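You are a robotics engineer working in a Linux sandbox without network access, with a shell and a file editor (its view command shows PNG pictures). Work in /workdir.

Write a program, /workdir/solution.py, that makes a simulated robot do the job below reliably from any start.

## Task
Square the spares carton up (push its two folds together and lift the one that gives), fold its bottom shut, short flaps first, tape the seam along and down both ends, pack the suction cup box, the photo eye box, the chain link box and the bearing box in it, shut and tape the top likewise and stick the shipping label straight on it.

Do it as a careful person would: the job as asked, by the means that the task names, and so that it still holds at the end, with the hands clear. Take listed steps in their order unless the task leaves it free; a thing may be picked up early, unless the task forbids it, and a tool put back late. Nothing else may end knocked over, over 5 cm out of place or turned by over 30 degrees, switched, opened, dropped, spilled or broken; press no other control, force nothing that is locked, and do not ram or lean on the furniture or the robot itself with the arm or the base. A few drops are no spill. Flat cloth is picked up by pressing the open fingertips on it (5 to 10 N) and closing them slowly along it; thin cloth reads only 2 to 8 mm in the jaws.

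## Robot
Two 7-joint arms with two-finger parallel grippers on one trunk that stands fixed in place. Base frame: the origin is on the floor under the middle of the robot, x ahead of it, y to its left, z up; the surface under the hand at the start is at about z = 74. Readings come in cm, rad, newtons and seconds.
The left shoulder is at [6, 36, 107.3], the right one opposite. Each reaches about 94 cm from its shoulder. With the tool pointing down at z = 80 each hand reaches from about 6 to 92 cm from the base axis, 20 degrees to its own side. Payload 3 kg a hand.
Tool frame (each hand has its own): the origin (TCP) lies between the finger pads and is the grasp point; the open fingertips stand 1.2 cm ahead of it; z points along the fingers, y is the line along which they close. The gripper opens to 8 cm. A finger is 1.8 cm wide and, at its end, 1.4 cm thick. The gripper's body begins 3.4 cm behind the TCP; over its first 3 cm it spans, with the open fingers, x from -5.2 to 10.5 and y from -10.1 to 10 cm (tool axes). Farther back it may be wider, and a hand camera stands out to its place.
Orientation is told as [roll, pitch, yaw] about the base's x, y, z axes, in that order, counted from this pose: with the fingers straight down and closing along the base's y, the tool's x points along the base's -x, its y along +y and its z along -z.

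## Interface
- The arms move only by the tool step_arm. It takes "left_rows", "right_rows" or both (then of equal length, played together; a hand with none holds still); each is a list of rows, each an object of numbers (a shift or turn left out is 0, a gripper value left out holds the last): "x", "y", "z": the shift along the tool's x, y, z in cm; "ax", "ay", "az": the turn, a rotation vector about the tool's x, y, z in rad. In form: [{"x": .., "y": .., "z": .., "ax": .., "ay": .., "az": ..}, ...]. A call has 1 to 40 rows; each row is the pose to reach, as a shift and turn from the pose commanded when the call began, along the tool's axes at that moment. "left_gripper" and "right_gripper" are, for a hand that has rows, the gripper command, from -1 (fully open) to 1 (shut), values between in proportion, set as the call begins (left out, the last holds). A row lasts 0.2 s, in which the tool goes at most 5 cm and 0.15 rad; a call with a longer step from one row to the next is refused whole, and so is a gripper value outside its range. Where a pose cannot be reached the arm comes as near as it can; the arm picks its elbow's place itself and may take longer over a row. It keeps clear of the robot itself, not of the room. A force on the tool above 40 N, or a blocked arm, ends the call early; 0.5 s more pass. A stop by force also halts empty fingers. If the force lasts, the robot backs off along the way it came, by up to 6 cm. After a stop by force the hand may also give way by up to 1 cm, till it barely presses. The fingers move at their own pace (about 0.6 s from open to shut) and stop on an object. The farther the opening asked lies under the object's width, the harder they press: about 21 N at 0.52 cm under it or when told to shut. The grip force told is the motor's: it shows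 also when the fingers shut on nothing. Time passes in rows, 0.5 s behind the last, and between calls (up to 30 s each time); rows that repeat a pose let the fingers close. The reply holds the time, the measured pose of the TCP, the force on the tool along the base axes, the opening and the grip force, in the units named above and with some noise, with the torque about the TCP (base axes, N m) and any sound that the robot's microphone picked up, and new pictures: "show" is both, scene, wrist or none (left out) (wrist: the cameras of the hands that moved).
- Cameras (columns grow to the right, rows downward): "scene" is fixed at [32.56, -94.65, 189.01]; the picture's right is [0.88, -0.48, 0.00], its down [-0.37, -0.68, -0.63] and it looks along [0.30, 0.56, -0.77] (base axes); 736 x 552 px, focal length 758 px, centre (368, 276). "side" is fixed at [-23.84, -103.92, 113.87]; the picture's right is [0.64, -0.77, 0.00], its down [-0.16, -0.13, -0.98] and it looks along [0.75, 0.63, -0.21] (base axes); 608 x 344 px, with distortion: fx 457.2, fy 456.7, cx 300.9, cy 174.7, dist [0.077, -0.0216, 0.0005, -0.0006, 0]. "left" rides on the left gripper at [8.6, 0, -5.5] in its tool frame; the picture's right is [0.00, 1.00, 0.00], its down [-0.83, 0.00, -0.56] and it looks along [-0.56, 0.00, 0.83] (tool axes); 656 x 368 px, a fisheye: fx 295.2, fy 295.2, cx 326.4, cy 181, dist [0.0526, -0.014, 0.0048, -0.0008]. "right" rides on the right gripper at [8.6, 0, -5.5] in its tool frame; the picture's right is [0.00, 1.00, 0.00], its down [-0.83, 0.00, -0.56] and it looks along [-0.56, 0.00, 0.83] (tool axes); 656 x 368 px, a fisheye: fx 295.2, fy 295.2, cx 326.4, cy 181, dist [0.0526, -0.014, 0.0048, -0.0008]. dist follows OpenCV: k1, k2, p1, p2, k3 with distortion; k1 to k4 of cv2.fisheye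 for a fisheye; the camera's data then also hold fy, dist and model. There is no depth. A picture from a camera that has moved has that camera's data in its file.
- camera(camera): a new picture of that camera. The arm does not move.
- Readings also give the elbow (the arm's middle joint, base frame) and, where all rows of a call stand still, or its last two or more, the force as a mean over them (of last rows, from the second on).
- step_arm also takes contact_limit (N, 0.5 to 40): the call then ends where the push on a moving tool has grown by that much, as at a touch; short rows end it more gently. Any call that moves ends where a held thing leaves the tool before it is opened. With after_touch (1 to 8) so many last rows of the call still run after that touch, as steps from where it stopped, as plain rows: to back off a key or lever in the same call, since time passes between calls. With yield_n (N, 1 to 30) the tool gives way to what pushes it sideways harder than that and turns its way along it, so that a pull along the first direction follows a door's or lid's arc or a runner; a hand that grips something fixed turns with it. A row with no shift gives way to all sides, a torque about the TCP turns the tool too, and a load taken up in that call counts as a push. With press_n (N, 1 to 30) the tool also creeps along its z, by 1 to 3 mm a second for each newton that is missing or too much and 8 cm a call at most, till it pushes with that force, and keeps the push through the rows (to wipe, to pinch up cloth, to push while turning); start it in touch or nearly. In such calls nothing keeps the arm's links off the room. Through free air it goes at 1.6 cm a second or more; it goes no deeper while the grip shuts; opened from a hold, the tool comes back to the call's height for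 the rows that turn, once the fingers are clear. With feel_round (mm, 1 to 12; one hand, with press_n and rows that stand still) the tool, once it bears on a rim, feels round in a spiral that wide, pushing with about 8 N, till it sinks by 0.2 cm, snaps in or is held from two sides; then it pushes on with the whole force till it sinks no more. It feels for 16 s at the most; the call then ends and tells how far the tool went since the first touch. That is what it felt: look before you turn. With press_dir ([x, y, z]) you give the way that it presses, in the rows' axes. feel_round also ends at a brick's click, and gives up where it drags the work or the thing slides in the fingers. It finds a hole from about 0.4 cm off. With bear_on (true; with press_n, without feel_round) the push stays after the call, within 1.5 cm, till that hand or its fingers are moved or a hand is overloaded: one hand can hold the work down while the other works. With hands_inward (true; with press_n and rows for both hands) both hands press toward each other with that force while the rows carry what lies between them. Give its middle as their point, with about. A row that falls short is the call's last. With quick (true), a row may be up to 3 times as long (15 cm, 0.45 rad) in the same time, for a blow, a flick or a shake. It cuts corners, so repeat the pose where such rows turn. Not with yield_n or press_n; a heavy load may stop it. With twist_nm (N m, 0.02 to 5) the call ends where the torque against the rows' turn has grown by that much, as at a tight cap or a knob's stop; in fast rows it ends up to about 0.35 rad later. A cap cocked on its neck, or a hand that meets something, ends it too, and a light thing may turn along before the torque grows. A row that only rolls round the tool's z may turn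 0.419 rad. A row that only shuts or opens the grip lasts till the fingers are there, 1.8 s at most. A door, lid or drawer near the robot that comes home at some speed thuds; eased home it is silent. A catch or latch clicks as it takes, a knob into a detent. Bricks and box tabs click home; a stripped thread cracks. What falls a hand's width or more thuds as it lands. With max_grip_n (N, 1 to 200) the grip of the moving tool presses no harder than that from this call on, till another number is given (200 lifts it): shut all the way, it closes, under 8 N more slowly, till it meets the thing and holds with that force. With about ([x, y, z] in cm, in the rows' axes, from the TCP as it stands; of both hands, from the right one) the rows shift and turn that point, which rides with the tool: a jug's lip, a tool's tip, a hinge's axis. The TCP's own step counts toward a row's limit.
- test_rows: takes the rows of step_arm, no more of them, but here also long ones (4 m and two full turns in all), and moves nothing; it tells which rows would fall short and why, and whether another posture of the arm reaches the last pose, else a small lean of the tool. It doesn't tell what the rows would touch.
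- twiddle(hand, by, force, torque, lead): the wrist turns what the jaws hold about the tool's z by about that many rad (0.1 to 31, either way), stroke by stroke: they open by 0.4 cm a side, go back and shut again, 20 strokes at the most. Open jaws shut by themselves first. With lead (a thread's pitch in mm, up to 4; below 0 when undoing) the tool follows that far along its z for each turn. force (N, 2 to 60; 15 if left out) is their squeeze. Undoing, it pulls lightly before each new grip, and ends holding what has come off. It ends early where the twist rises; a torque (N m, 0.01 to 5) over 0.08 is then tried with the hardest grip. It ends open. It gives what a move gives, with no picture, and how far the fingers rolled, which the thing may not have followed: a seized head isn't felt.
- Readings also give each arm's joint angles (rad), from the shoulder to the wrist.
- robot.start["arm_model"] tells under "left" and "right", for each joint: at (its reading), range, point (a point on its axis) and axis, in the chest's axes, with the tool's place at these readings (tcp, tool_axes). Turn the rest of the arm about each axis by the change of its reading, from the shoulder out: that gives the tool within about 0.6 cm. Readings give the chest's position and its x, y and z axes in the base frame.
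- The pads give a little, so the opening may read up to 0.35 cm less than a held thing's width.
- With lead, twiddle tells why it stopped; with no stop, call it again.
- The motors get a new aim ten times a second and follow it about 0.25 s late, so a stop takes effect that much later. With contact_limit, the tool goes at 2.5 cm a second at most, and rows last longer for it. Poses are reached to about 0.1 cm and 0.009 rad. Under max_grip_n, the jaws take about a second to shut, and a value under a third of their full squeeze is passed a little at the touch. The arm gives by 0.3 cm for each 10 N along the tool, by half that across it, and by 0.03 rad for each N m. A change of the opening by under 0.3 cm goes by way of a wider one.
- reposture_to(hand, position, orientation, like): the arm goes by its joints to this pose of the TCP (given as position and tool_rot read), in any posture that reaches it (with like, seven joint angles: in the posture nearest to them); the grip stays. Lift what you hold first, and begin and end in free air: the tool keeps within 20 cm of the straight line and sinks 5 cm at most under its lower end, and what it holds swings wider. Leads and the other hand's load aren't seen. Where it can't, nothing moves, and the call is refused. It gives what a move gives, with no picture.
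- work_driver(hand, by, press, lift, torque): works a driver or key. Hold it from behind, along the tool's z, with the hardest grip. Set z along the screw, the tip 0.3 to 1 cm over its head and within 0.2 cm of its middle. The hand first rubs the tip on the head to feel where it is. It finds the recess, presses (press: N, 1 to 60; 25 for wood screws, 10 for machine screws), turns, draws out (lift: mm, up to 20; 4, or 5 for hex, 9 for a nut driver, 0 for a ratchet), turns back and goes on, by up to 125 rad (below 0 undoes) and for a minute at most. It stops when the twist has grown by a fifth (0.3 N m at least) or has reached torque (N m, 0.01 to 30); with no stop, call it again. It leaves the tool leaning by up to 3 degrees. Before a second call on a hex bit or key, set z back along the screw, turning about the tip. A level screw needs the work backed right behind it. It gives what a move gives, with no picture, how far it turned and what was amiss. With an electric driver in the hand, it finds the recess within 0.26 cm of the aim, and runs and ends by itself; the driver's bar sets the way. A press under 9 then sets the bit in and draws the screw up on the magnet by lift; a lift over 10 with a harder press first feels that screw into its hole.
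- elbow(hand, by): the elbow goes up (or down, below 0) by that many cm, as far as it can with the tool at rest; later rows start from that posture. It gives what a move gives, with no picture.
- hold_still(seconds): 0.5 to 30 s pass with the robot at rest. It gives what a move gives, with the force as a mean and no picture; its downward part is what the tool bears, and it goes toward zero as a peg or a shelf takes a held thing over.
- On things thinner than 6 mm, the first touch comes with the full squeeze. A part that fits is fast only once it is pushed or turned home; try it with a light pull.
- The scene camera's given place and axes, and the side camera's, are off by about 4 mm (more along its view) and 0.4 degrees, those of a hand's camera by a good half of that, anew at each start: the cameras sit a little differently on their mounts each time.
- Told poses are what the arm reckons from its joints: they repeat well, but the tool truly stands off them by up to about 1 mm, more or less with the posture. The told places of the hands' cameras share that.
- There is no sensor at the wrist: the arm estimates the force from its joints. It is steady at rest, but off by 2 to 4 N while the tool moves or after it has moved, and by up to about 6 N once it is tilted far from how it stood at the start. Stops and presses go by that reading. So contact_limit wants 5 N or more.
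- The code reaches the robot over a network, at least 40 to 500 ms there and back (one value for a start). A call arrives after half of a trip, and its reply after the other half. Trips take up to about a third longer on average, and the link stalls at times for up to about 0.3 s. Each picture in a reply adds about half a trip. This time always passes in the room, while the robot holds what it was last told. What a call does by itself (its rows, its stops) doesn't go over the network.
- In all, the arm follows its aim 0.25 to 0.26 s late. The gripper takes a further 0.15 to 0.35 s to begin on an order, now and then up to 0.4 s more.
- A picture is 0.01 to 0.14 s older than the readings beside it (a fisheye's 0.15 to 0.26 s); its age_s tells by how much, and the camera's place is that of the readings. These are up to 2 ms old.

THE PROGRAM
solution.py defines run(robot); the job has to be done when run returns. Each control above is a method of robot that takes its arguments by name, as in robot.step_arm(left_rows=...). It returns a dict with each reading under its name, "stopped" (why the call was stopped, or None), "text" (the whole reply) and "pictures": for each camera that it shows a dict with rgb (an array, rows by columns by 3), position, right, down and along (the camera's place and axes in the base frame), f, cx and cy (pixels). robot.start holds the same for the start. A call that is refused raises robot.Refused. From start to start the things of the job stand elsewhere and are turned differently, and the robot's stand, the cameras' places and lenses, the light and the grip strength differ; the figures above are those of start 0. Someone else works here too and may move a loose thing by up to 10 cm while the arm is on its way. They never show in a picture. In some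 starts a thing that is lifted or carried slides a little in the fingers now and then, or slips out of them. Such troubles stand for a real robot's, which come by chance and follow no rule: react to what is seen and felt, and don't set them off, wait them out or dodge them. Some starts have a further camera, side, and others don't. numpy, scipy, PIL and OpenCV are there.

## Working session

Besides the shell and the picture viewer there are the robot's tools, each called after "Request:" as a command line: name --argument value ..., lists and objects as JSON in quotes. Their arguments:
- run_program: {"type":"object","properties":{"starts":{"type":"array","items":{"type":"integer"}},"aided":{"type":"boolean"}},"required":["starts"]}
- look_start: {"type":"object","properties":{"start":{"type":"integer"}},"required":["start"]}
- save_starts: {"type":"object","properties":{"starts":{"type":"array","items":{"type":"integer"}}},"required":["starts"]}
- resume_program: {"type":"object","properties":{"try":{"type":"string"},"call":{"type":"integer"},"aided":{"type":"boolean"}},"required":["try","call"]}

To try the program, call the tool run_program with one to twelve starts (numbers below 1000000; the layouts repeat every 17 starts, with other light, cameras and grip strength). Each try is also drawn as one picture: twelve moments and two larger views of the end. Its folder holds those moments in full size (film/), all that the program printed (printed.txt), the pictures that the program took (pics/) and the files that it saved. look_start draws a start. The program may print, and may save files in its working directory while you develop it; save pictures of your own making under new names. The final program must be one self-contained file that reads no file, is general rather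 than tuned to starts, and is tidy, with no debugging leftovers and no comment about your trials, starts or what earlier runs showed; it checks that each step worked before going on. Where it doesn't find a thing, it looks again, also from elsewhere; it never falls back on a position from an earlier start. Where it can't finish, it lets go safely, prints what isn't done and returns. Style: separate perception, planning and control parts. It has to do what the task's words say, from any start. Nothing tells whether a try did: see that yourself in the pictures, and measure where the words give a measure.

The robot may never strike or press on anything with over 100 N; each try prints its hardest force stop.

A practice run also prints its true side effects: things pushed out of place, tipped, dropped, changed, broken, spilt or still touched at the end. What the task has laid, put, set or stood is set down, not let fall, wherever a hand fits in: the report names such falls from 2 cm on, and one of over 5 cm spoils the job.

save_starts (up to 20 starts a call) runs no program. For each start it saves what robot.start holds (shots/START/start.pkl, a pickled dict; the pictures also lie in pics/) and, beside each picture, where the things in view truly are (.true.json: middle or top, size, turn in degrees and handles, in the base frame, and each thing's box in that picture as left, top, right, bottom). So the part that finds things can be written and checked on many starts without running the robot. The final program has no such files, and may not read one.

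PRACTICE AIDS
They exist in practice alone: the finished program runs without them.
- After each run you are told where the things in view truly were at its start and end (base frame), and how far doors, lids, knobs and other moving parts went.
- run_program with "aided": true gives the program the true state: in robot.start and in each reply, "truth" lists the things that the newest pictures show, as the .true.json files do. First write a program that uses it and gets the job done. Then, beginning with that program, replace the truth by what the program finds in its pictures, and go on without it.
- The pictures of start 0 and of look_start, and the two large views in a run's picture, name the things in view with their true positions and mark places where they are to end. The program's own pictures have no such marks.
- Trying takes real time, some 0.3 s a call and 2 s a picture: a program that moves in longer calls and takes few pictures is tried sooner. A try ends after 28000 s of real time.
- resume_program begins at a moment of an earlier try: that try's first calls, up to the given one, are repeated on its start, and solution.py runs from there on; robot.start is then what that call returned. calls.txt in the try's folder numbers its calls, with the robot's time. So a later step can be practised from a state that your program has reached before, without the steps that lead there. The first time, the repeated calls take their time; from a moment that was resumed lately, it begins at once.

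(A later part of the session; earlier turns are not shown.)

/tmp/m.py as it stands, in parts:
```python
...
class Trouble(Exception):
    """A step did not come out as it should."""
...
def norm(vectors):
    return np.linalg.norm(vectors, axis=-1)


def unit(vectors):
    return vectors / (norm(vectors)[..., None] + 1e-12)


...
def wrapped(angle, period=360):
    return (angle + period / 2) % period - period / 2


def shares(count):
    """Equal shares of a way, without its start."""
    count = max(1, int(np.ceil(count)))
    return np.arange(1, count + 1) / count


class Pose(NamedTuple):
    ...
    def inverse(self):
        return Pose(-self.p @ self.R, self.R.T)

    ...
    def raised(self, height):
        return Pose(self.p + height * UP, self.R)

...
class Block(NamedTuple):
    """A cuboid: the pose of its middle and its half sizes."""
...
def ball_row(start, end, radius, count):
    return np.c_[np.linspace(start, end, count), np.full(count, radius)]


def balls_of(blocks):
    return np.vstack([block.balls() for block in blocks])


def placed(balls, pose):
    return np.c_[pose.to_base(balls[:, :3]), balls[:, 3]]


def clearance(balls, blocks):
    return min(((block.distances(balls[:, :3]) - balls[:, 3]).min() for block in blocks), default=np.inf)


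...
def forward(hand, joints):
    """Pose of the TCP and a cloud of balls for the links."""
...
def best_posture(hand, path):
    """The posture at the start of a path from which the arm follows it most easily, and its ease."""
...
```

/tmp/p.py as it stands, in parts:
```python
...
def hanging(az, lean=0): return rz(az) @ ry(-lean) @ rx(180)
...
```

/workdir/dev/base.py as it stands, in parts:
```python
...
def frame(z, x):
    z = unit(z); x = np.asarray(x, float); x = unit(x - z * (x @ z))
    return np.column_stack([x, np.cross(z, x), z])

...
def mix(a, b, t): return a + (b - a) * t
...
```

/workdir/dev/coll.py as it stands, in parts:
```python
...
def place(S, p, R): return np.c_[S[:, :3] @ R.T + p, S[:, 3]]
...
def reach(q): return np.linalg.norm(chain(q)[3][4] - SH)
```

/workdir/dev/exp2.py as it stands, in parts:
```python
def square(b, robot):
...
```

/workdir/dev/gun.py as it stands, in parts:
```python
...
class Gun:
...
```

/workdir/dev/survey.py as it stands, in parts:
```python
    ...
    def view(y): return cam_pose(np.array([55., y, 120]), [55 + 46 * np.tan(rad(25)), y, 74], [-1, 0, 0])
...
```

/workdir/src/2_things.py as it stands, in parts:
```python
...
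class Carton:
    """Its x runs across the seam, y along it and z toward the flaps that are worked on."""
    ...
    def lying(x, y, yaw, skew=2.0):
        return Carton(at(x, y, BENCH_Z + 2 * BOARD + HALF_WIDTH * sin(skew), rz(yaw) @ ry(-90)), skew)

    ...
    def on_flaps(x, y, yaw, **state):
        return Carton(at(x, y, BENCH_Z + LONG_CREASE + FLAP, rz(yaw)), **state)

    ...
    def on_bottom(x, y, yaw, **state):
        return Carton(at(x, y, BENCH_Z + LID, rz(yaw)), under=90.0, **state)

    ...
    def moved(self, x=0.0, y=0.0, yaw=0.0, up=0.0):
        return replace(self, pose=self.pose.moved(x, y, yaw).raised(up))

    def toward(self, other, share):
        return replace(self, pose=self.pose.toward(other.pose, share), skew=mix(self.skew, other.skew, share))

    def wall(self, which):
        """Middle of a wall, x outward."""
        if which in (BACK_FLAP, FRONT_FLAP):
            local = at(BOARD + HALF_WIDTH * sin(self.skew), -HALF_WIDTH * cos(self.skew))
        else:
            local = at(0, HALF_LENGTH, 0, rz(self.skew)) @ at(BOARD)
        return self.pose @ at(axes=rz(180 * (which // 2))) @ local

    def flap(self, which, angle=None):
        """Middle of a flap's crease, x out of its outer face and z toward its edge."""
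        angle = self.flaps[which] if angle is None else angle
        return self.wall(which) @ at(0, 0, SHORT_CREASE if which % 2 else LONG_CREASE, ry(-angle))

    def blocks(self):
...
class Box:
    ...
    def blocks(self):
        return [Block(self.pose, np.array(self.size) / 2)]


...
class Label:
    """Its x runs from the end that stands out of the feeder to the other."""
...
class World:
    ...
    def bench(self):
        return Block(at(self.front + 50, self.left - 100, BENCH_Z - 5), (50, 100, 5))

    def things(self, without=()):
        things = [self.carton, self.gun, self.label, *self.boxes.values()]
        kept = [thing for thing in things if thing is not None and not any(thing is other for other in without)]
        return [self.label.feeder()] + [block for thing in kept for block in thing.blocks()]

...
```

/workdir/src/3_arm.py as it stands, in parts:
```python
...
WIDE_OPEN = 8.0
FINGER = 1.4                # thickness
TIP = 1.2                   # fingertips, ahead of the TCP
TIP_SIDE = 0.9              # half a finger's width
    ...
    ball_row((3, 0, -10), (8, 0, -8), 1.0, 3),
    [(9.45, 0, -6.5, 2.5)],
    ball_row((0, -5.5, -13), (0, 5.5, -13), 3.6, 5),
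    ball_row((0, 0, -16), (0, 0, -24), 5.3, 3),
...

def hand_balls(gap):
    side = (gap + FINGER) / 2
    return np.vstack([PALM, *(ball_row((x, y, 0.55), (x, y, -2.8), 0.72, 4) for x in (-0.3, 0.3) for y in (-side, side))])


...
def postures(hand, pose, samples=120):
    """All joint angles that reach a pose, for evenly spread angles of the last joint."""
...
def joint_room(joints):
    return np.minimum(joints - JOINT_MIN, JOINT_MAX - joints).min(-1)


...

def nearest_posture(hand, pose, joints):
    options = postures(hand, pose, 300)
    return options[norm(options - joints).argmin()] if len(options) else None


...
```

```bash
cd /workdir; python3 - <<'E'
s=open('src/3_arm.py').read()
s=s.replace("    [(9.45, 0, -6.5, 2.5)],\n","    *(ball_row((x, -0.75, z), (x, 0.75, z), 0.6, 2) for x in (8.2, 10.7) for z in (-5.3, -7.8)),\n")
s=s.replace('''def hand_balls(gap):''','''def hanging(azimuth, lean=0.0):
    """Axes of a tool that points down, its camera toward azimuth and its fingers leaning that way."""
    return rz(azimuth) @ ry(-lean) @ rx(180)


def hand_balls(gap):''')
s=s.replace('''def nearest_posture(''','''def reach(hand, pose):
    """How far inside their ranges the joints can be at a pose."""
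    return joint_room(postures(hand, pose)).max(initial=-1.0)


def nearest_posture(''')
open('src/3_arm.py','w').write(s)
E
cat > src/6_routines.py <<'E'


# ================================================== planning: how the hands move

class Waypoint(NamedTuple):
    left: Pose = None
    right: Pose = None
    load: object = None         # the thing that the hands move, as it then stands

    def poses(self):
        return {hand: pose for hand, pose in zip(HANDS, self) if pose is not None}


class Stroke(NamedTuple):
    """A routine is a list of strokes. Its first one is in free air, with the work in view."""
    waypoints: tuple
    speed: float = 12.0         # cm/s
    gap: float = None           # of the fingers, set as the stroke begins
    dwell: float = 0.0          # seconds of rest at its end
    limit: float = None         # push that tells of an unplanned touch
    holds: float = None         # thickness that has to be between the fingers afterwards
    press: np.ndarray = None    # force that takes the place of the waypoints' position along it


def stroke(*waypoints, **how):
    return Stroke(waypoints, **how)


def pinch(waypoint, thickness):
    return stroke(waypoint, gap=0.0, dwell=0.8, holds=thickness)


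TOUCH = 12.0
END_OF = {LEFT: LEFT_FLAP, RIGHT: RIGHT_FLAP}
MID_TIP, CAMERA_TIP, BACK_TIP = (np.array([x, 0, TIP]) for x in (0, TIP_SIDE, -TIP_SIDE))


def touching(frame, point, axes, fingertip):
    """The tool with these axes and a point of its fingertips at a point, both told in a frame."""
    return frame @ at(*point, axes) @ at(*-fingertip)


def pushing(carton, which, angle, lever, axes, fingertip=MID_TIP, aside=0.0, onto_face=1.0):
    """The tool with a fingertip on the outer face of a flap; its axes are told in the wall's frame."""
    axes = ry(angle) @ axes
    stand_off = BOARD + onto_face * np.abs(axes[0, :2]) @ (TIP_SIDE, FINGER / 2)
    return touching(carton.flap(which, angle), (stand_off, aside, lever), axes, fingertip)


def gliding(carton, spot, count=8):
    """The carton on its way to a spot, just over the bench."""
    return [carton.toward(spot, share).moved(up=0.7) for share in np.linspace(0, 1, count)]


def dragging(carton, spot, turn_by=1.0):
    """Slides the flat carton under the fingertips; it has turned at that share of the way."""
    def on_top(flat, up=0.0):
        height = flat.wall(BACK_FLAP).p[2] + BOARD + TIP + up
        return Waypoint(right=at(*flat.pose.p[:2], height, hanging(flat.pose.yaw - 90)), load=flat)

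    def between(share):
        turned = carton.pose.toward(spot.pose, min(1.0, share / turn_by))
        return replace(spot, pose=Pose(mix(carton.pose.p, spot.pose.p, share), turned.R))

    return [stroke(on_top(carton, 16), gap=WIDE_OPEN),
            stroke(on_top(carton, 1)),
            stroke(on_top(between(0)), press=-12 * UP, dwell=1.6),
            stroke(*(on_top(between(share)) for share in shares(14)), speed=3.5, press=-12 * UP),
            stroke(on_top(spot, 14))]


def opening(carton):
    """Pushes the folds of the flat carton together and lifts the right one."""
    ground = at(*carton.wall(FRONT_FLAP).p[:2], BENCH_Z, rz(carton.pose.yaw))

    def left(y, z, tilt=6.0):
        return touching(ground, (0, y, z), hanging(90, -tilt), BACK_TIP)

    def right(y, z):
        return touching(ground, (0, y, z), hanging(-90), BACK_TIP)

    def under_fold(skew, slack, below):
        return right(-10.8 - 2 * HALF_WIDTH * cos(skew) - slack, 2 * HALF_WIDTH * sin(skew) - below)

    def raising(share):
        return Waypoint(left(11.5, 0.3 + 1.5 * share, 6 + 22 * min(1, 1.2 * share)),
                        under_fold(mix(26, 82, share), min(0.3, 1.5 * share), 0.35 + 1.8 * share))

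    inward = ground.R[:, 1]
    return [stroke(Waypoint(left(12.3, 16), right(-27.2, 16)), gap=2.8),
            stroke(Waypoint(left(12.3, 2), right(-27.2, 2))),
            stroke(Waypoint(left(12.3, 0.3), right(-27.2, 0.25)), limit=TOUCH),
            stroke(Waypoint(left(11.5, 0.3), right(-26.5, 0.25)), speed=4),
            stroke(Waypoint(right=right(-25.4, 0.25)), press=10 * inward, dwell=1.6),
            stroke(Waypoint(right=right(-25.0, 0.25)), press=26 * inward, dwell=0.8),
            stroke(Waypoint(right=right(-25.0, 2.75)), press=26 * inward, speed=1.0),
            stroke(Waypoint(right=right(-24.3, 6.25)), press=10 * inward, speed=1.25),
            stroke(*(raising(share) for share in shares(24)), dwell=1.0),
            stroke(*(Waypoint(right=under_fold(mix(82, 36, share), 0.3 + share, 2.15 - share)) for share in shares(12))),
            stroke(Waypoint(left(15, 20, 10), right(-28.5, 20)))]


def standing_up(carton, spot):
    """Takes the opened carton by its upper near flap and sets it on its far flaps."""
    def by_flap(tube, pitch, back=0.0, up=0.0):
        tool = tube.flap(BACK_FLAP, 0) @ at(0, -3, 6.2 + back, ry(pitch) @ hanging(90, 38))
        return Waypoint(right=tool.raised(up), load=tube)

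    def rising(share):
        tube, tilt = carton.toward(spot, share), 90 * share
        lowest = (HALF_WIDTH * sin(tube.skew) + 2 * BOARD) * cos(tilt) + (LONG_CREASE + FLAP) * sin(tilt)
        return by_flap(tube.moved(up=BENCH_Z + lowest + 1.0 - tube.pose.p[2]), max(0.0, 20 - tilt))

    return [stroke(by_flap(carton, 22, back=5, up=14), gap=3.2),
            stroke(by_flap(carton, 20, back=4)),
            stroke(by_flap(carton, 20), limit=TOUCH),
            pinch(by_flap(carton, 20), 2 * BOARD),
            stroke(*(rising(share) for share in shares(18)), holds=2 * BOARD),
            stroke(by_flap(spot, 0), speed=2),
            stroke(by_flap(spot, 0), gap=1.2, dwell=0.4),
            stroke(by_flap(spot, 0, up=4), speed=6)]


def by_short_flaps(carton, up=0.0, splay=None):
    def tool(which):
        angle = carton.flaps[which] if splay is None else -splay
        return (carton.flap(which, angle) @ at(0, 0, 6, ry(max(0, angle + 5)) @ hanging(-90))).raised(up)

    return Waypoint(tool(LEFT_FLAP), tool(RIGHT_FLAP), carton)


def carrying_by_flaps(carton, spot, overbend=None, splay=5.0):
    """Takes the open carton to a spot; walls that are bent over on the way spring back to square."""
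    def carried(start, end, count):
        return (by_short_flaps(tube, splay=5) for tube in gliding(start, end, count))

    if overbend is None:
        way = [stroke(*carried(carton, spot, 14))]
    else:
        bent = replace(spot.moved(yaw=(90 - overbend) / 3), skew=overbend)
        way = [stroke(*carried(carton, bent, 24), dwell=2.0), stroke(*carried(bent, spot, 9))]
    return [stroke(by_short_flaps(carton, 11), gap=np.interp(carton.skew, (25, 60), (2.0, 4.0))),
            stroke(by_short_flaps(carton, 3.2)),
            stroke(by_short_flaps(carton), limit=TOUCH),
            pinch(by_short_flaps(carton), 2 * BOARD),
            *way,
            stroke(by_short_flaps(spot, splay=5), speed=2, holds=2 * BOARD),
            stroke(by_short_flaps(spot, splay=splay), by_short_flaps(spot, splay=5), speed=2),
            stroke(by_short_flaps(spot, splay=5), gap=3.2, dwell=0.4),
            stroke(by_short_flaps(spot, 5, splay=5), speed=8)]


def by_ends(carton, slack, tilt=16.0, height=3.0):
    """Both hands with their fingertips at the end walls."""
    fingertip = np.array([TIP_SIDE * np.clip((tilt - 90) / 4, -1, 1), 0, TIP])
    point = (BOARD + slack, 0, height - TIP_SIDE - fingertip[0])
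    return Waypoint(*(touching(carton.wall(END_OF[hand]), point, hanging(0, -tilt), fingertip) for hand in HANDS), carton)


SQUEEZED = -0.32


def carrying_by_ends(carton, spot):
    return [stroke(by_ends(carton, 1.5, height=19), gap=WIDE_OPEN),
            stroke(by_ends(carton, 1.5)),
            stroke(by_ends(carton, SQUEEZED), speed=2),
            stroke(*(by_ends(tube, SQUEEZED) for tube in gliding(carton, spot, 14))),
            stroke(by_ends(spot, SQUEEZED), by_ends(spot, 2), speed=2.5),
            stroke(by_ends(spot, 3, height=16))]


def turning_over(carton, spot):
    """Rolls the carton between both hands about its long axis."""
    axis = at(0, 0, 1.0)
    aloft = Pose(np.array([spot.pose.p[0] - 4, spot.pose.p[1] + 1, BENCH_Z + 22]), spot.pose.R)
    rolled, landed = aloft @ at(axes=ry(180)), spot.pose @ at(axes=ry(180)) @ axis

    def held(pose, tilt, slack=SQUEEZED):
        return by_ends(replace(carton, pose=pose @ axis.inverse()), slack, tilt, axis.p[2] + TIP_SIDE)

    start = carton.pose @ axis
    return [stroke(by_ends(carton, 2, 30, 16), gap=WIDE_OPEN),
            stroke(held(start, 40, 1.5)),
            stroke(held(start, 40), speed=2),
            stroke(*(held(start.toward(aloft, share), mix(40, 75, share)) for share in shares(12))),
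            stroke(*(held(aloft @ at(axes=ry(180 * share)), mix(75, 110, share)) for share in shares(30))),
            stroke(held(rolled.toward(landed, 0.5), 110), held(landed.raised(1), 110), speed=8),
            stroke(held(landed.raised(0.05), 110), speed=1.5),
            stroke(held(landed, 110, 3), speed=3.5),
            stroke(held(landed.raised(22), 110, 6)._replace(load=None))]


def flaring(carton):
    """Bends the front flap outward, so that the hand's camera finds room over it."""
    def steadying(up=0.0):
        return (carton.flap(BACK_FLAP) @ at(0, 0, 4.7, hanging(90))).raised(up)

    def bending(angle, up=0.0):
        axes = ry(-angle) @ hanging(0, -np.interp(angle, (30, 110), (30, 8)))
        return touching(carton.flap(FRONT_FLAP, -angle), (-BOARD, 0, 6), axes, CAMERA_TIP).raised(up)

    def swing(start, end):
        return (Waypoint(right=bending(mix(start, end, share))) for share in shares(abs(end - start) / 6))

    return [stroke(Waypoint(steadying(12), bending(40, 16))),
            stroke(Waypoint(left=steadying(4.5)), gap=4.0),
            stroke(Waypoint(left=steadying()), limit=TOUCH),
            pinch(Waypoint(left=steadying()), 2 * BOARD),
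            stroke(Waypoint(right=bending(-12, 5)), Waypoint(right=bending(-12)), gap=WIDE_OPEN, speed=8),
            stroke(*swing(-12, 128), dwell=2.5),
            stroke(*swing(128, 60), Waypoint(right=bending(60, 18))),
            stroke(Waypoint(left=steadying()), gap=3.0, dwell=0.4),
            stroke(Waypoint(left=steadying(8)))]


def folding_short_flaps(carton):
    """Both at once and well past flat, each by the inner finger of a hand that straddles its wall."""
    def both(angle, up=0.0):
        share = np.clip((angle + 15) / 143, 0, 1)
        axes = ry(5 * (1 - share ** 2)) @ hanging(-90)
        inner_tip = MID_TIP + (0, (WIDE_OPEN + FINGER) / 2, 0)
        return Waypoint(*(pushing(carton, END_OF[hand], angle, mix(5.5, 3.3, share), axes, inner_tip, aside=-3.2).raised(up)
                          for hand in HANDS))

    first = min(0, carton.flaps[LEFT_FLAP], carton.flaps[RIGHT_FLAP]) - 15
    return [stroke(both(first, 12), gap=WIDE_OPEN),
            stroke(both(first, 3)),
            stroke(both(first), limit=TOUCH),
            stroke(*(both(mix(first, 128, share)) for share in shares(24)), dwell=1.6),
            stroke(both(128, 14))]


def folding_long_flaps(carton):
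    """The right hand keeps the short flaps down till the back flap lies on them."""
    def on_edge(which, angle, sink=0.4, up=0.0):
        onto_face = np.interp(angle, (35, 80), (0, 1))
        axes = hanging(0, -np.interp(angle, (0, 50), (12, 30)))
        return pushing(carton, which, angle, FLAP - sink - 0.9 * onto_face, axes, aside=4, onto_face=onto_face) @ at(z=-up)

    def on_face(angle, lever=5.8, up=0.0):
        return pushing(carton, FRONT_FLAP, angle, lever, hanging(0, -np.interp(angle, (-80, 0), (50, 25)))).raised(up)

    def on_short_flaps(up):
        return touching(carton.pose, (-4.7, 0, SHORT_CREASE + BOARD + up), hanging(180), MID_TIP)

    def edge_fold(hand, which, last):
        first = carton.flaps[which] - 1
        return [stroke(Waypoint(**{hand: on_edge(which, first, 0, 0.8)}), gap=2.0),
                stroke(Waypoint(**{hand: on_edge(which, first)}), speed=1),
                stroke(*(Waypoint(**{hand: on_edge(which, mix(first, last, share))}) for share in shares(24)))]

    if carton.flaps[FRONT_FLAP] > -20:
        front = edge_fold(RIGHT, FRONT_FLAP, 91)
    else:
        below = carton.flaps[FRONT_FLAP] - 21
        front = [stroke(Waypoint(right=on_face(below, 10.5, 10)), Waypoint(right=on_face(below, 10.5))),
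                 stroke(Waypoint(right=on_face(below)), speed=5),
                 stroke(*(Waypoint(right=on_face(mix(below, 95, share))) for share in shares(32)))]
    return [stroke(Waypoint(on_edge(BACK_FLAP, carton.flaps[BACK_FLAP], 0, 10), on_short_flaps(17)), gap=WIDE_OPEN),
            stroke(Waypoint(right=on_short_flaps(6))),
            stroke(Waypoint(right=on_short_flaps(-0.3)), speed=5),
            *edge_fold(LEFT, BACK_FLAP, 92),
            stroke(Waypoint(right=on_short_flaps(10)), speed=8),
            *front,
            stroke(front[-1].waypoints[-1], dwell=6.0),
            stroke(Waypoint(on_edge(BACK_FLAP, 20, 0, 4), on_edge(FRONT_FLAP, 20, 0, 4)), speed=7)]


def on_seam(carton, along, lean, up, across=0.0):
    return Waypoint(left=touching(carton.pose, (across, along, LID + up), hanging(90, -lean), CAMERA_TIP))


def holding_shut(carton):
    """The left hand presses both long flaps down, after bringing the one that stands higher inward."""
    back, front = carton.flaps[BACK_FLAP], carton.flaps[FRONT_FLAP]
    higher = min(back, front, 50)
    across = np.sign(front - back) * np.interp(higher, (35, 50), (2.5, 0))
    edge = FLAP * cos(higher)
    return [stroke(on_seam(carton, 5, 25, 16, across), gap=WIDE_OPEN),
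            stroke(on_seam(carton, 5, 25, edge + 1, across)),
            stroke(on_seam(carton, 5, 25, edge - 0.5, across), on_seam(carton, 5, 25, 4.3), on_seam(carton, 5, 25, -0.8), speed=3)]


GUN_GRIP = at(-7.2, -1.7, 0, hanging(180, -37))     # the tool in the gun's frame, on the bench
GUN_HELD = GUN_GRIP @ at(axes=ry(-4))               # and under the gun's weight
GUN_UPRIGHT = np.array([[0, 0, -1.0], [0, -1, 0], [-1, 0, 0]])


def gun_way(gun, held):
    """From the gun's place on the bench up into free air."""
    places = [gun.pose @ at(-back, 0, up) for back, up in ((0, 2.5), (0, 7), (9, 22))]
    return [Waypoint(right=place @ held, load=Gun(place)) for place in places]


def over_gun(gun):
    return Waypoint(right=gun.pose @ at(-3, 0, 17) @ GUN_GRIP)


def taking_gun(gun):
    tool = gun.pose @ GUN_GRIP
    return [stroke(over_gun(gun), gap=5.2),
            stroke(Waypoint(right=tool.raised(3.5))),
            stroke(Waypoint(right=tool), limit=TOUCH),
            pinch(Waypoint(right=tool), 2 * Gun.HANDLE.half[1]),
            stroke(*gun_way(gun, GUN_HELD), speed=10, holds=2 * Gun.HANDLE.half[1])]


def returning_gun(gun, held):
    way = gun_way(gun, held)[::-1]
    tool = gun.pose @ held @ GUN_HELD.inverse() @ GUN_GRIP
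    return [stroke(way[0]),
            stroke(*way[1:], speed=10),
            stroke(Waypoint(right=tool), speed=2),
            stroke(Waypoint(right=tool), gap=6.0, dwell=0.6),
            stroke(Waypoint(right=tool.raised(5)), over_gun(gun))]


def roller_at(carton, held, along, up, pitch):
    """The gun's roller over the seam, its handle pitched toward the way it goes."""
    gun = carton.pose @ at(0, along, LID + up, rx(-pitch) @ GUN_UPRIGHT) @ at(*-Gun.ROLLER)
    return Waypoint(right=gun @ held, load=Gun(gun))


def by_label(hand, label, back, up, pitch):
    """The fingers above and below the near end of a label that lies at this pose."""
    axes = ry(pitch - 90) @ hanging(-90 if hand == LEFT else 90)
    return Waypoint(**{hand: label @ at(-back, 0, up, axes)})


def taking_label(hand, label):
    def tool(back, up, pitch):
        return by_label(hand, label.pose, back, up, pitch)

    return [stroke(tool(18, 11, 33), gap=2.0),
            stroke(tool(9, 1.2, 33)),
            stroke(tool(5.4, 0.5, 33), tool(5.1, 1.15, 27), speed=2),
            pinch(tool(5.1, 1.15, 27), 2 * Label.HALF[2]),
            stroke(tool(6.1, 2.65, 27), tool(10.1, 5.15, 27), speed=2.5),
            stroke(tool(15, 16, 27), speed=6, holds=2 * Label.HALF[2])]


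def label_place(carton, hand=RIGHT):
    return carton.pose @ at(3.4, 0, LID, rz(-90 if hand == LEFT else 90))


def laying_label(hand, carton):
    def tool(back, up, pitch):
        return by_label(hand, label_place(carton, hand), back, up, pitch)

    return [stroke(tool(5, 13, 35)),
            stroke(tool(4.4, 8, 40), speed=5),
            stroke(tool(4.4, 5, 45), tool(4.4, 2.3, 47), speed=2.5),
            stroke(tool(4.6, 2.6, 47), gap=1.2, dwell=0.6),
            stroke(tool(9, 2.8, 47), speed=1.5),
            stroke(tool(12, 12, 47), speed=8)]


def rubbing_label(place):
    """Dabs the label on from its middle outward, then rubs along it."""
    def tool(along, up=0.0):
        return Waypoint(right=touching(place, (along, 0, up), hanging(180, -8), CAMERA_TIP))

    routine = [stroke(tool(0, 12), gap=3.0)]
    for along in (0.0, -3.8, 4.6):
        routine += [stroke(tool(along, 2), tool(along, 0.3), speed=6), stroke(tool(along), press=-9 * UP, dwell=1.0)]
        routine += [stroke(tool(along, 2))]
    return routine[:-1] + [stroke(tool(-4.6), press=-9 * UP, speed=3), stroke(tool(-4.6, 10))]


class Grasp(NamedTuple):
    hand: str
    tool: Pose          # in the box's frame
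    width: float
    gap: float

    def on(self, box, up=0.0, held=True):
        load = replace(box, pose=box.pose.raised(up))
        return Waypoint(load=load if held else None, **{self.hand: load.pose @ self.tool})


def taking_box(box, grasp):
    return [stroke(grasp.on(box, 11, held=False), gap=grasp.gap),
            stroke(grasp.on(box, 3, held=False)),
            stroke(grasp.on(box, held=False), limit=TOUCH),
            pinch(grasp.on(box), grasp.width),
            stroke(grasp.on(box, 1.5), speed=5, holds=grasp.width)]


def setting_box(box, grasp, place, height):
    """Carries a box that was just taken to a place, its underside at that height on the way."""
    def aloft(share):
        pose = box.pose.toward(place.pose, share)
        return grasp.on(replace(box, pose=pose), height + box.size[2] / 2 - pose.p[2])

    return [stroke(*(aloft(share) for share in np.linspace(0, 1, 7)), speed=14, holds=grasp.width),
            stroke(grasp.on(place, min(height - BENCH_Z, 11.5))),
            stroke(grasp.on(place), limit=TOUCH),
            stroke(grasp.on(place, held=False), gap=min(WIDE_OPEN, grasp.width + 1.4), dwell=0.6),
            stroke(grasp.on(place, 3, held=False), speed=6),
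            stroke(aloft(1.0)._replace(load=None))]
E
```

```text
(no output)
```

```bash
cd /workdir; python3 - <<'E'
s=open('src/6_routines.py').read()
i=s.index('def setting_box')
s=s[:i]+'''def setting_box(box, grasp, descent, height):
    """Carries a box that was just taken, its underside at that height, and lowers it through some places."""
    def aloft(share):
        pose = box.pose.toward(descent[0].pose, share)
        return grasp.on(replace(box, pose=pose), height + box.size[2] / 2 - pose.p[2])

    place = descent[-1]
    return [stroke(*(aloft(share) for share in np.linspace(0, 1, 7)), speed=14, holds=grasp.width),
            stroke(grasp.on(descent[0], min(height - BENCH_Z, 11.5))),
            stroke(*(grasp.on(lower) for lower in descent), limit=TOUCH),
            stroke(grasp.on(place, held=False), gap=min(WIDE_OPEN, grasp.width + 1.4), dwell=0.6),
            stroke(grasp.on(place, 3, held=False), speed=6),
            stroke(aloft(1.0)._replace(load=None))]
'''
open('src/6_routines.py','w').write(s)
E
cat > src/7_places.py <<'E'


# ============================================= planning: where the work is done

def keyframes(routine):
    """Every few waypoints of a routine."""
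    return [waypoint for step in routine for waypoint in step.waypoints[:-1:4] + step.waypoints[-1:]]


def path_of(hand, routine):
    return [waypoint.poses()[hand] for waypoint in keyframes(routine) if hand in waypoint.poses()]


def room_taken(waypoint):
    hands = [placed(hand_balls(WIDE_OPEN), pose) for pose in waypoint.poses().values()]
    return np.vstack(hands + ([balls_of(waypoint.load.blocks())] if waypoint.load is not None else []))


def choose_spot(world, wish, work, ahead=(-6, 2), aside=(-8, 8), turns=(0,), overhang=False):
    """The spot nearest to the wish where the work has reach, room and the bench under it; else the best one."""
    fixtures = world.things(without=[world.carton, *world.boxes.values()])

    def margins(spot):
        yield 0.0 if overhang else (spot.pose.p[0] - world.front - 7) / 2
        waypoints = keyframes(work(spot))
        for waypoint in waypoints[::-1]:
            yield min(4 * (reach(hand, pose) - 0.35) for hand, pose in waypoint.poses().items())
            yield clearance(room_taken(waypoint), fixtures) - 1.5

    changes = itertools.product(np.arange(ahead[0], ahead[1] + 1, 1), np.arange(aside[0], aside[1] + 1, 2), turns)
    best, best_margin = None, -np.inf
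    for change in sorted(changes, key=lambda change: norm(np.multiply(change, (1, 1, 0.3)))):
        spot, worst = wish.moved(*change), 0.0
        for margin in margins(spot):
            worst = min(worst, margin)
            if worst <= best_margin:
                break
        else:
            best, best_margin = spot, worst
        if best_margin > -0.1:
            break
    return best


FLARED = (0.0, 0.0, -76.0, 0.0)
FOLDED = (48.0, 85.0, 48.0, 85.0)


class Layout:
    """Where the carton stands for each part of the job, and the room that the job needs just over the bench."""

    def __init__(self, world):
        self.world, self.room = world, np.empty((0, 4))
        self.opening = self.reserve(Carton.lying(world.front + 5, -27.5, 0), opening, ahead=(0, 0), overhang=True)
        self.drag_turn = max((1.0, 0.5), key=self.room_to_drag)
        self.add(dragging(world.carton, self.opening, self.drag_turn))
        opened = Carton.lying(*self.opening.pose.p[:2], 0, skew=26)
        self.standing = self.reserve(Carton.on_flaps(66, -18, 20, skew=26), lambda spot: standing_up(opened, spot))
        self.folding = self.reserve(Carton.on_flaps(65, -14, 58), lambda spot: (
            carrying_by_flaps(self.standing, spot, overbend=137) + folding_short_flaps(spot) + folding_long_flaps(spot)))
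        self.taping = self.reserve(Carton.on_flaps(66, -16, 30), lambda spot: (
            carrying_by_ends(self.folding, spot) + holding_shut(replace(spot, flaps=FOLDED))))
        self.turned = self.reserve(Carton.on_bottom(66, -15, 5), lambda spot: turning_over(replace(self.taping, flaps=SHUT), spot))
        self.packing = self.reserve(Carton.on_bottom(65, -7, 57, flaps=FLARED), self.work_at_packing, turns=(-10, 0, 10))
        self.sealing = Carton.on_bottom(*self.taping.pose.p[:2], self.taping.pose.yaw)
        self.add(carrying_by_ends(replace(self.packing, flaps=FOLDED), self.sealing))

    def work_at_packing(self, spot):
        upright = replace(spot, flaps=OPEN)
        reaching_in = [stroke(*(Waypoint(left=spot.pose @ at(slot.hand_at, 0, z, hanging(180, slot.lean))) for z in (0, 18)))
                       for slot in SLOTS.values()]
        return carrying_by_flaps(self.turned, upright) + flaring(upright) + reaching_in + folding_long_flaps(spot)

    def room_to_drag(self, turn_by):
        fixtures = self.world.things(without=[self.world.carton, *self.world.boxes.values()])
        way = dragging(self.world.carton, self.opening, turn_by)[3].waypoints
        return min(clearance(balls_of(waypoint.load.blocks()), fixtures) for waypoint in way)

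    def reserve(self, wish, work, **freedom):
        spot = choose_spot(self.world, wish, work, **freedom)
        self.add(work(spot))
        return spot

    def add(self, routine):
        balls = np.vstack([room_taken(waypoint) for waypoint in keyframes(routine)])
        self.room = np.vstack([self.room, balls[balls[:, 2] - balls[:, 3] < BENCH_Z + 6]])


class Slot(NamedTuple):
    """The boxes go into the carton as two stacks between the short flaps, where the floor is even."""
    side: int           # 1 at the back wall, -1 at the front wall
    length: float       # room across the seam
    hand_at: float      # place of the TCP across the seam
    lean: float


SLOTS = {SUCTION_CUPS: Slot(1, 9.2, -0.1, 10), PHOTO_EYE: Slot(1, 9.2, 0.3, 6),
         CHAIN_LINKS: Slot(-1, 5.3, -4.3, 23), BEARINGS: Slot(-1, 5.3, -4.3, 14)}
FLOOR = -LONG_CREASE + BOARD
WIDEST_GRASP = 7.2
FAR_LIMIT = 92.0        # what stands behind the things of the job is not known


def sides_of(box):
    """Turns of the hand about a box, with the box's length and width as the hand then has it."""
    length, width = box.size[:2]
    turns = ((0, length, width), (180, length, width), (90, width, length), (270, width, length))
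    return [turn for turn in turns if turn[2] <= WIDEST_GRASP]


def packing_grasps(box, slot):
    for turn, length, width in sides_of(box):
        if length <= slot.length:
            middle = slot.side * (HALF_WIDTH - length / 2)
            offset = np.clip(middle - slot.hand_at, 1.1 - length / 2, length / 2 - 1.1)
            yield LEFT, at(0, 0, box.size[2] / 2 - 0.1, rz(turn)) @ at(offset, 0, 0, hanging(0, slot.lean)), width


def shifting_grasps(box):
    height = max(1.8, box.size[2] - 1.2) - box.size[2] / 2
    for lean, hand, (turn, length, width) in itertools.product((0, 20, -20, 42, -42), HANDS, sides_of(box)):
        for offset in (0, 1.2 - length / 2, length / 2 - 1.2):
            yield hand, at(0, 0, height, rz(turn)) @ at(offset, 0, 0, hanging(0, lean)), width


def usable_grasps(box, options, obstacles):
    """Those that are in reach and free, with how much room they leave, in the order of the options."""
    for hand, tool, width in options:
        poses = [(box.pose @ tool).raised(up) for up in (0, 4, 8, 12)]
        palm = np.vstack([placed(PALM, pose) for pose in poses])
        if clearance(palm, obstacles) < 0.9 or (palm[:, 0] + palm[:, 3]).max() > max(FAR_LIMIT, box.pose.p[0] + 3):
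            continue
        room, gap = max((min(clearance(placed(hand_balls(gap), poses[0]), obstacles), (gap - width) / 2), gap)
                        for gap in np.minimum(width + np.array([1.0, 1.6, 2.6]), WIDE_OPEN))
        if room >= 0.4 and min(reach(hand, poses[0]), reach(hand, poses[-1])) >= 0.3:
            yield room, Grasp(hand, tool, width, gap)


def packing_grasp(world, carton, spare, box):
    """The roomiest grasp with which the left hand can take a box to the carton, or None."""
    obstacles = world.things(without=[world.carton, world.boxes[spare]]) + carton.blocks()
    options = [option for option in packing_grasps(box, SLOTS[spare])
               if -172 < wrapped(azimuth_of(box.pose @ option[1]) - carton.pose.yaw - 180) < 20]
    return max(usable_grasps(box, options, obstacles), key=lambda found: round(found[0], 1), default=(0, None))[1]


def azimuth_of(tool):
    return np.degrees(np.arctan2(tool.R[1, 0], tool.R[0, 0]))


def well_placed(world, layout, spare, box, room=1.5):
    """Whether a box is out of the way and can be packed from where it lies."""
    return clearance(layout.room, box.blocks()) >= room and packing_grasp(world, layout.packing, spare, box) is not None


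def free_places(world, spare, y_range):
    box = world.boxes[spare]
    others = world.things(without=[box])
    grid = itertools.product(np.arange(world.front + 4, 84, 2.0), np.arange(*y_range, 2.0), range(0, 360, 45))
    for x, y, yaw in sorted(grid, key=lambda spot: np.hypot(spot[0] - box.pose.p[0], spot[1] - 24)
                            + abs(wrapped(spot[2] - box.pose.yaw)) / 30):
        place = Box(at(x, y, box.pose.p[2], rz(yaw)), box.size)
        balls = balls_of(place.blocks())
        on_bench = balls[:, 0].min() > world.front + 1 and balls[:, 1].max() < world.left - 1
        if on_bench and abs(wrapped(yaw - box.pose.yaw)) <= 112 and clearance(balls, others) >= 2.0:
            yield place


def shifting_plan(world, layout, spare):
    """A grasp and a better place for a box, or None. What only the right hand reaches is first brought near."""
    box = world.boxes[spare]
    obstacles = world.things(without=[box])
    grasps = [grasp for _, grasp in sorted(usable_grasps(box, shifting_grasps(box), obstacles),
                                           key=lambda found: -min(found[0], 0.8))]
    settled = [other for other in world.boxes if other != spare and well_placed(world, layout, other, world.boxes[other])]

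    def good(place):
        after = replace(world, boxes={**world.boxes, spare: place})
        return well_placed(after, layout, spare, place, 2.5) and all(well_placed(after, layout, other, after.boxes[other])
                                                                     for other in settled)

    def near(place):
        return next(usable_grasps(place, packing_grasps(place, SLOTS[spare]), obstacles), None) is not None

    by_left = [grasp for grasp in grasps if grasp.hand == LEFT]
    places = filter(good, free_places(world, spare, (4, 40))) if by_left else filter(near, free_places(world, spare, (-10, 14)))
    for place in places if grasps else ():
        for grasp in (by_left or grasps)[:12]:
            tools = [box.pose.toward(place.pose, share).raised(8) @ grasp.tool for share in np.linspace(0, 1, 7)]
            if any(usable_grasps(place, [grasp[:3]], obstacles)) and best_posture(grasp.hand, tools)[1] > 0.1:
                return grasp, place
    return None


def descent_into(carton, packed, box, grasp, slot):
    """Places of a box on its way down into the carton: off the wall, at the wall, and as low as the hand goes."""
    axes = hanging(180, slot.lean) @ grasp.tool.R.T
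    half = np.abs(axes) @ box.size / 2
    bounds = [(other.pose.p, np.abs(other.pose.R) @ other.size / 2) for other in packed]
    walls = replace(carton, pose=at()).blocks()
    for side in (slot.side, -slot.side):
        across = side * (HALF_WIDTH - 0.1 - half[0])
        under = [middle[2] + size[2] for middle, size in bounds
                 if (np.abs(middle[:2] - (across, 0)) < size[:2] + half[:2] - 0.2).all()]
        rest = max([FLOOR] + under) + half[2]
        clear = [z for z in rest + np.arange(0.15, 4.0, 0.1)
                 if clearance(placed(PALM, at(across, 0, z, axes) @ grasp.tool), walls[:2] + walls[6:8]) > 0.15]
        if clear and rest + half[2] < SHORT_CREASE:
            over = max([clear[0]] + [middle[2] + size[2] + half[2] + 0.5 for middle, size in bounds])
            return [Box(carton.pose @ at(x, 0, z, axes), box.size)
                    for x, z in ((across - 0.8 * side, over), (across, over), (across, clear[0]))]
    raise Trouble("no room is left in the carton")


# ====================================================== planning: ways of the arms

REST = {LEFT: at(48, 42, 114, hanging(150)), RIGHT: at(54, -56, 110, hanging(200))}
BACKDROP = Block(at(FAR_LIMIT + 20, 0, BENCH_Z + 20), (20, 100, 20))


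def viewpoint(target, azimuth, distance, slant):
    """The tool whose camera sees the target above its fingers, from that side and slant."""
    axes = hanging(azimuth, 24 - slant)
    eye = target + distance * (rz(azimuth) @ ry(slant) @ UP)
    return Pose(eye - axes @ CAMERA.p, axes)


def reachable_view(hand, target, azimuth, distance, slant, obstacles):
    for turn, farther in itertools.product((0, 25, -25, 50, -50, 90, -90), (0, 10, 20)):
        for pose in (viewpoint(target, azimuth + turn, distance + farther, slant + more) for more in (0, 15)):
            if reach(hand, pose) > 0.35 and clearance(placed(hand_balls(WIDE_OPEN), pose), obstacles + [BACKDROP]) > 3:
                return pose
    return None


def arm_balls(hand, joints, carried):
    tool, links = forward(hand, joints)
    return np.vstack([links, placed(carried, tool)])


def joint_ways(hand, start, goal, carried, obstacles, other_arm):
    """Lists of postures by which an arm gets to the goal without touching anything, the shortest first."""
    def room(joints):
        balls = arm_balls(hand, joints, carried)
        apart = norm(balls[:, None, :3] - other_arm[:, :3]) - balls[:, 3:] - other_arm[:, 3]
        return np.array([clearance(balls, [block]) for block in obstacles + [BACKDROP]] + [apart.min()])

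    needed = np.minimum(2.5, np.minimum(room(start), room(goal)) - 0.3)

    def free(first, second):
        steps = shares(np.abs(second - first).max() / 0.05)
        return all((room(mix(first, second, share)) >= needed).all() for share in np.r_[steps[3::7], steps])

    def lifted(joints, up):
        tool = forward(hand, joints)[0]
        nearer = unit((MIRROR[hand] @ SHOULDER - tool.p) * (1, 1, 0)) * up / 3
        found = nearest_posture(hand, Pose(tool.p + up * UP + nearer, tool.R), joints)
        return joints if found is None else found

    middle, rest = mix(start, goal, 0.5), best_posture(hand, [REST[hand]])[0]
    scatter = np.random.default_rng(0).normal(0, 0.45, (40, 7))
    detours = [[], [lifted(middle, 10)], [lifted(middle, 20)], [lifted(start, 12), lifted(goal, 12)],
               [lifted(start, 20), lifted(middle, 25), lifted(goal, 20)], [rest], [lifted(start, 15), rest, lifted(goal, 15)],
               *([via] for via in np.clip(lifted(middle, 15) + scatter, JOINT_MIN + 0.2, JOINT_MAX - 0.2))]
    for vias in detours:
        way = [start, *vias, goal]
        if all(free(first, second) for first, second in zip(way, way[1:])):
            yield way
E
```

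```text
(no output)
```

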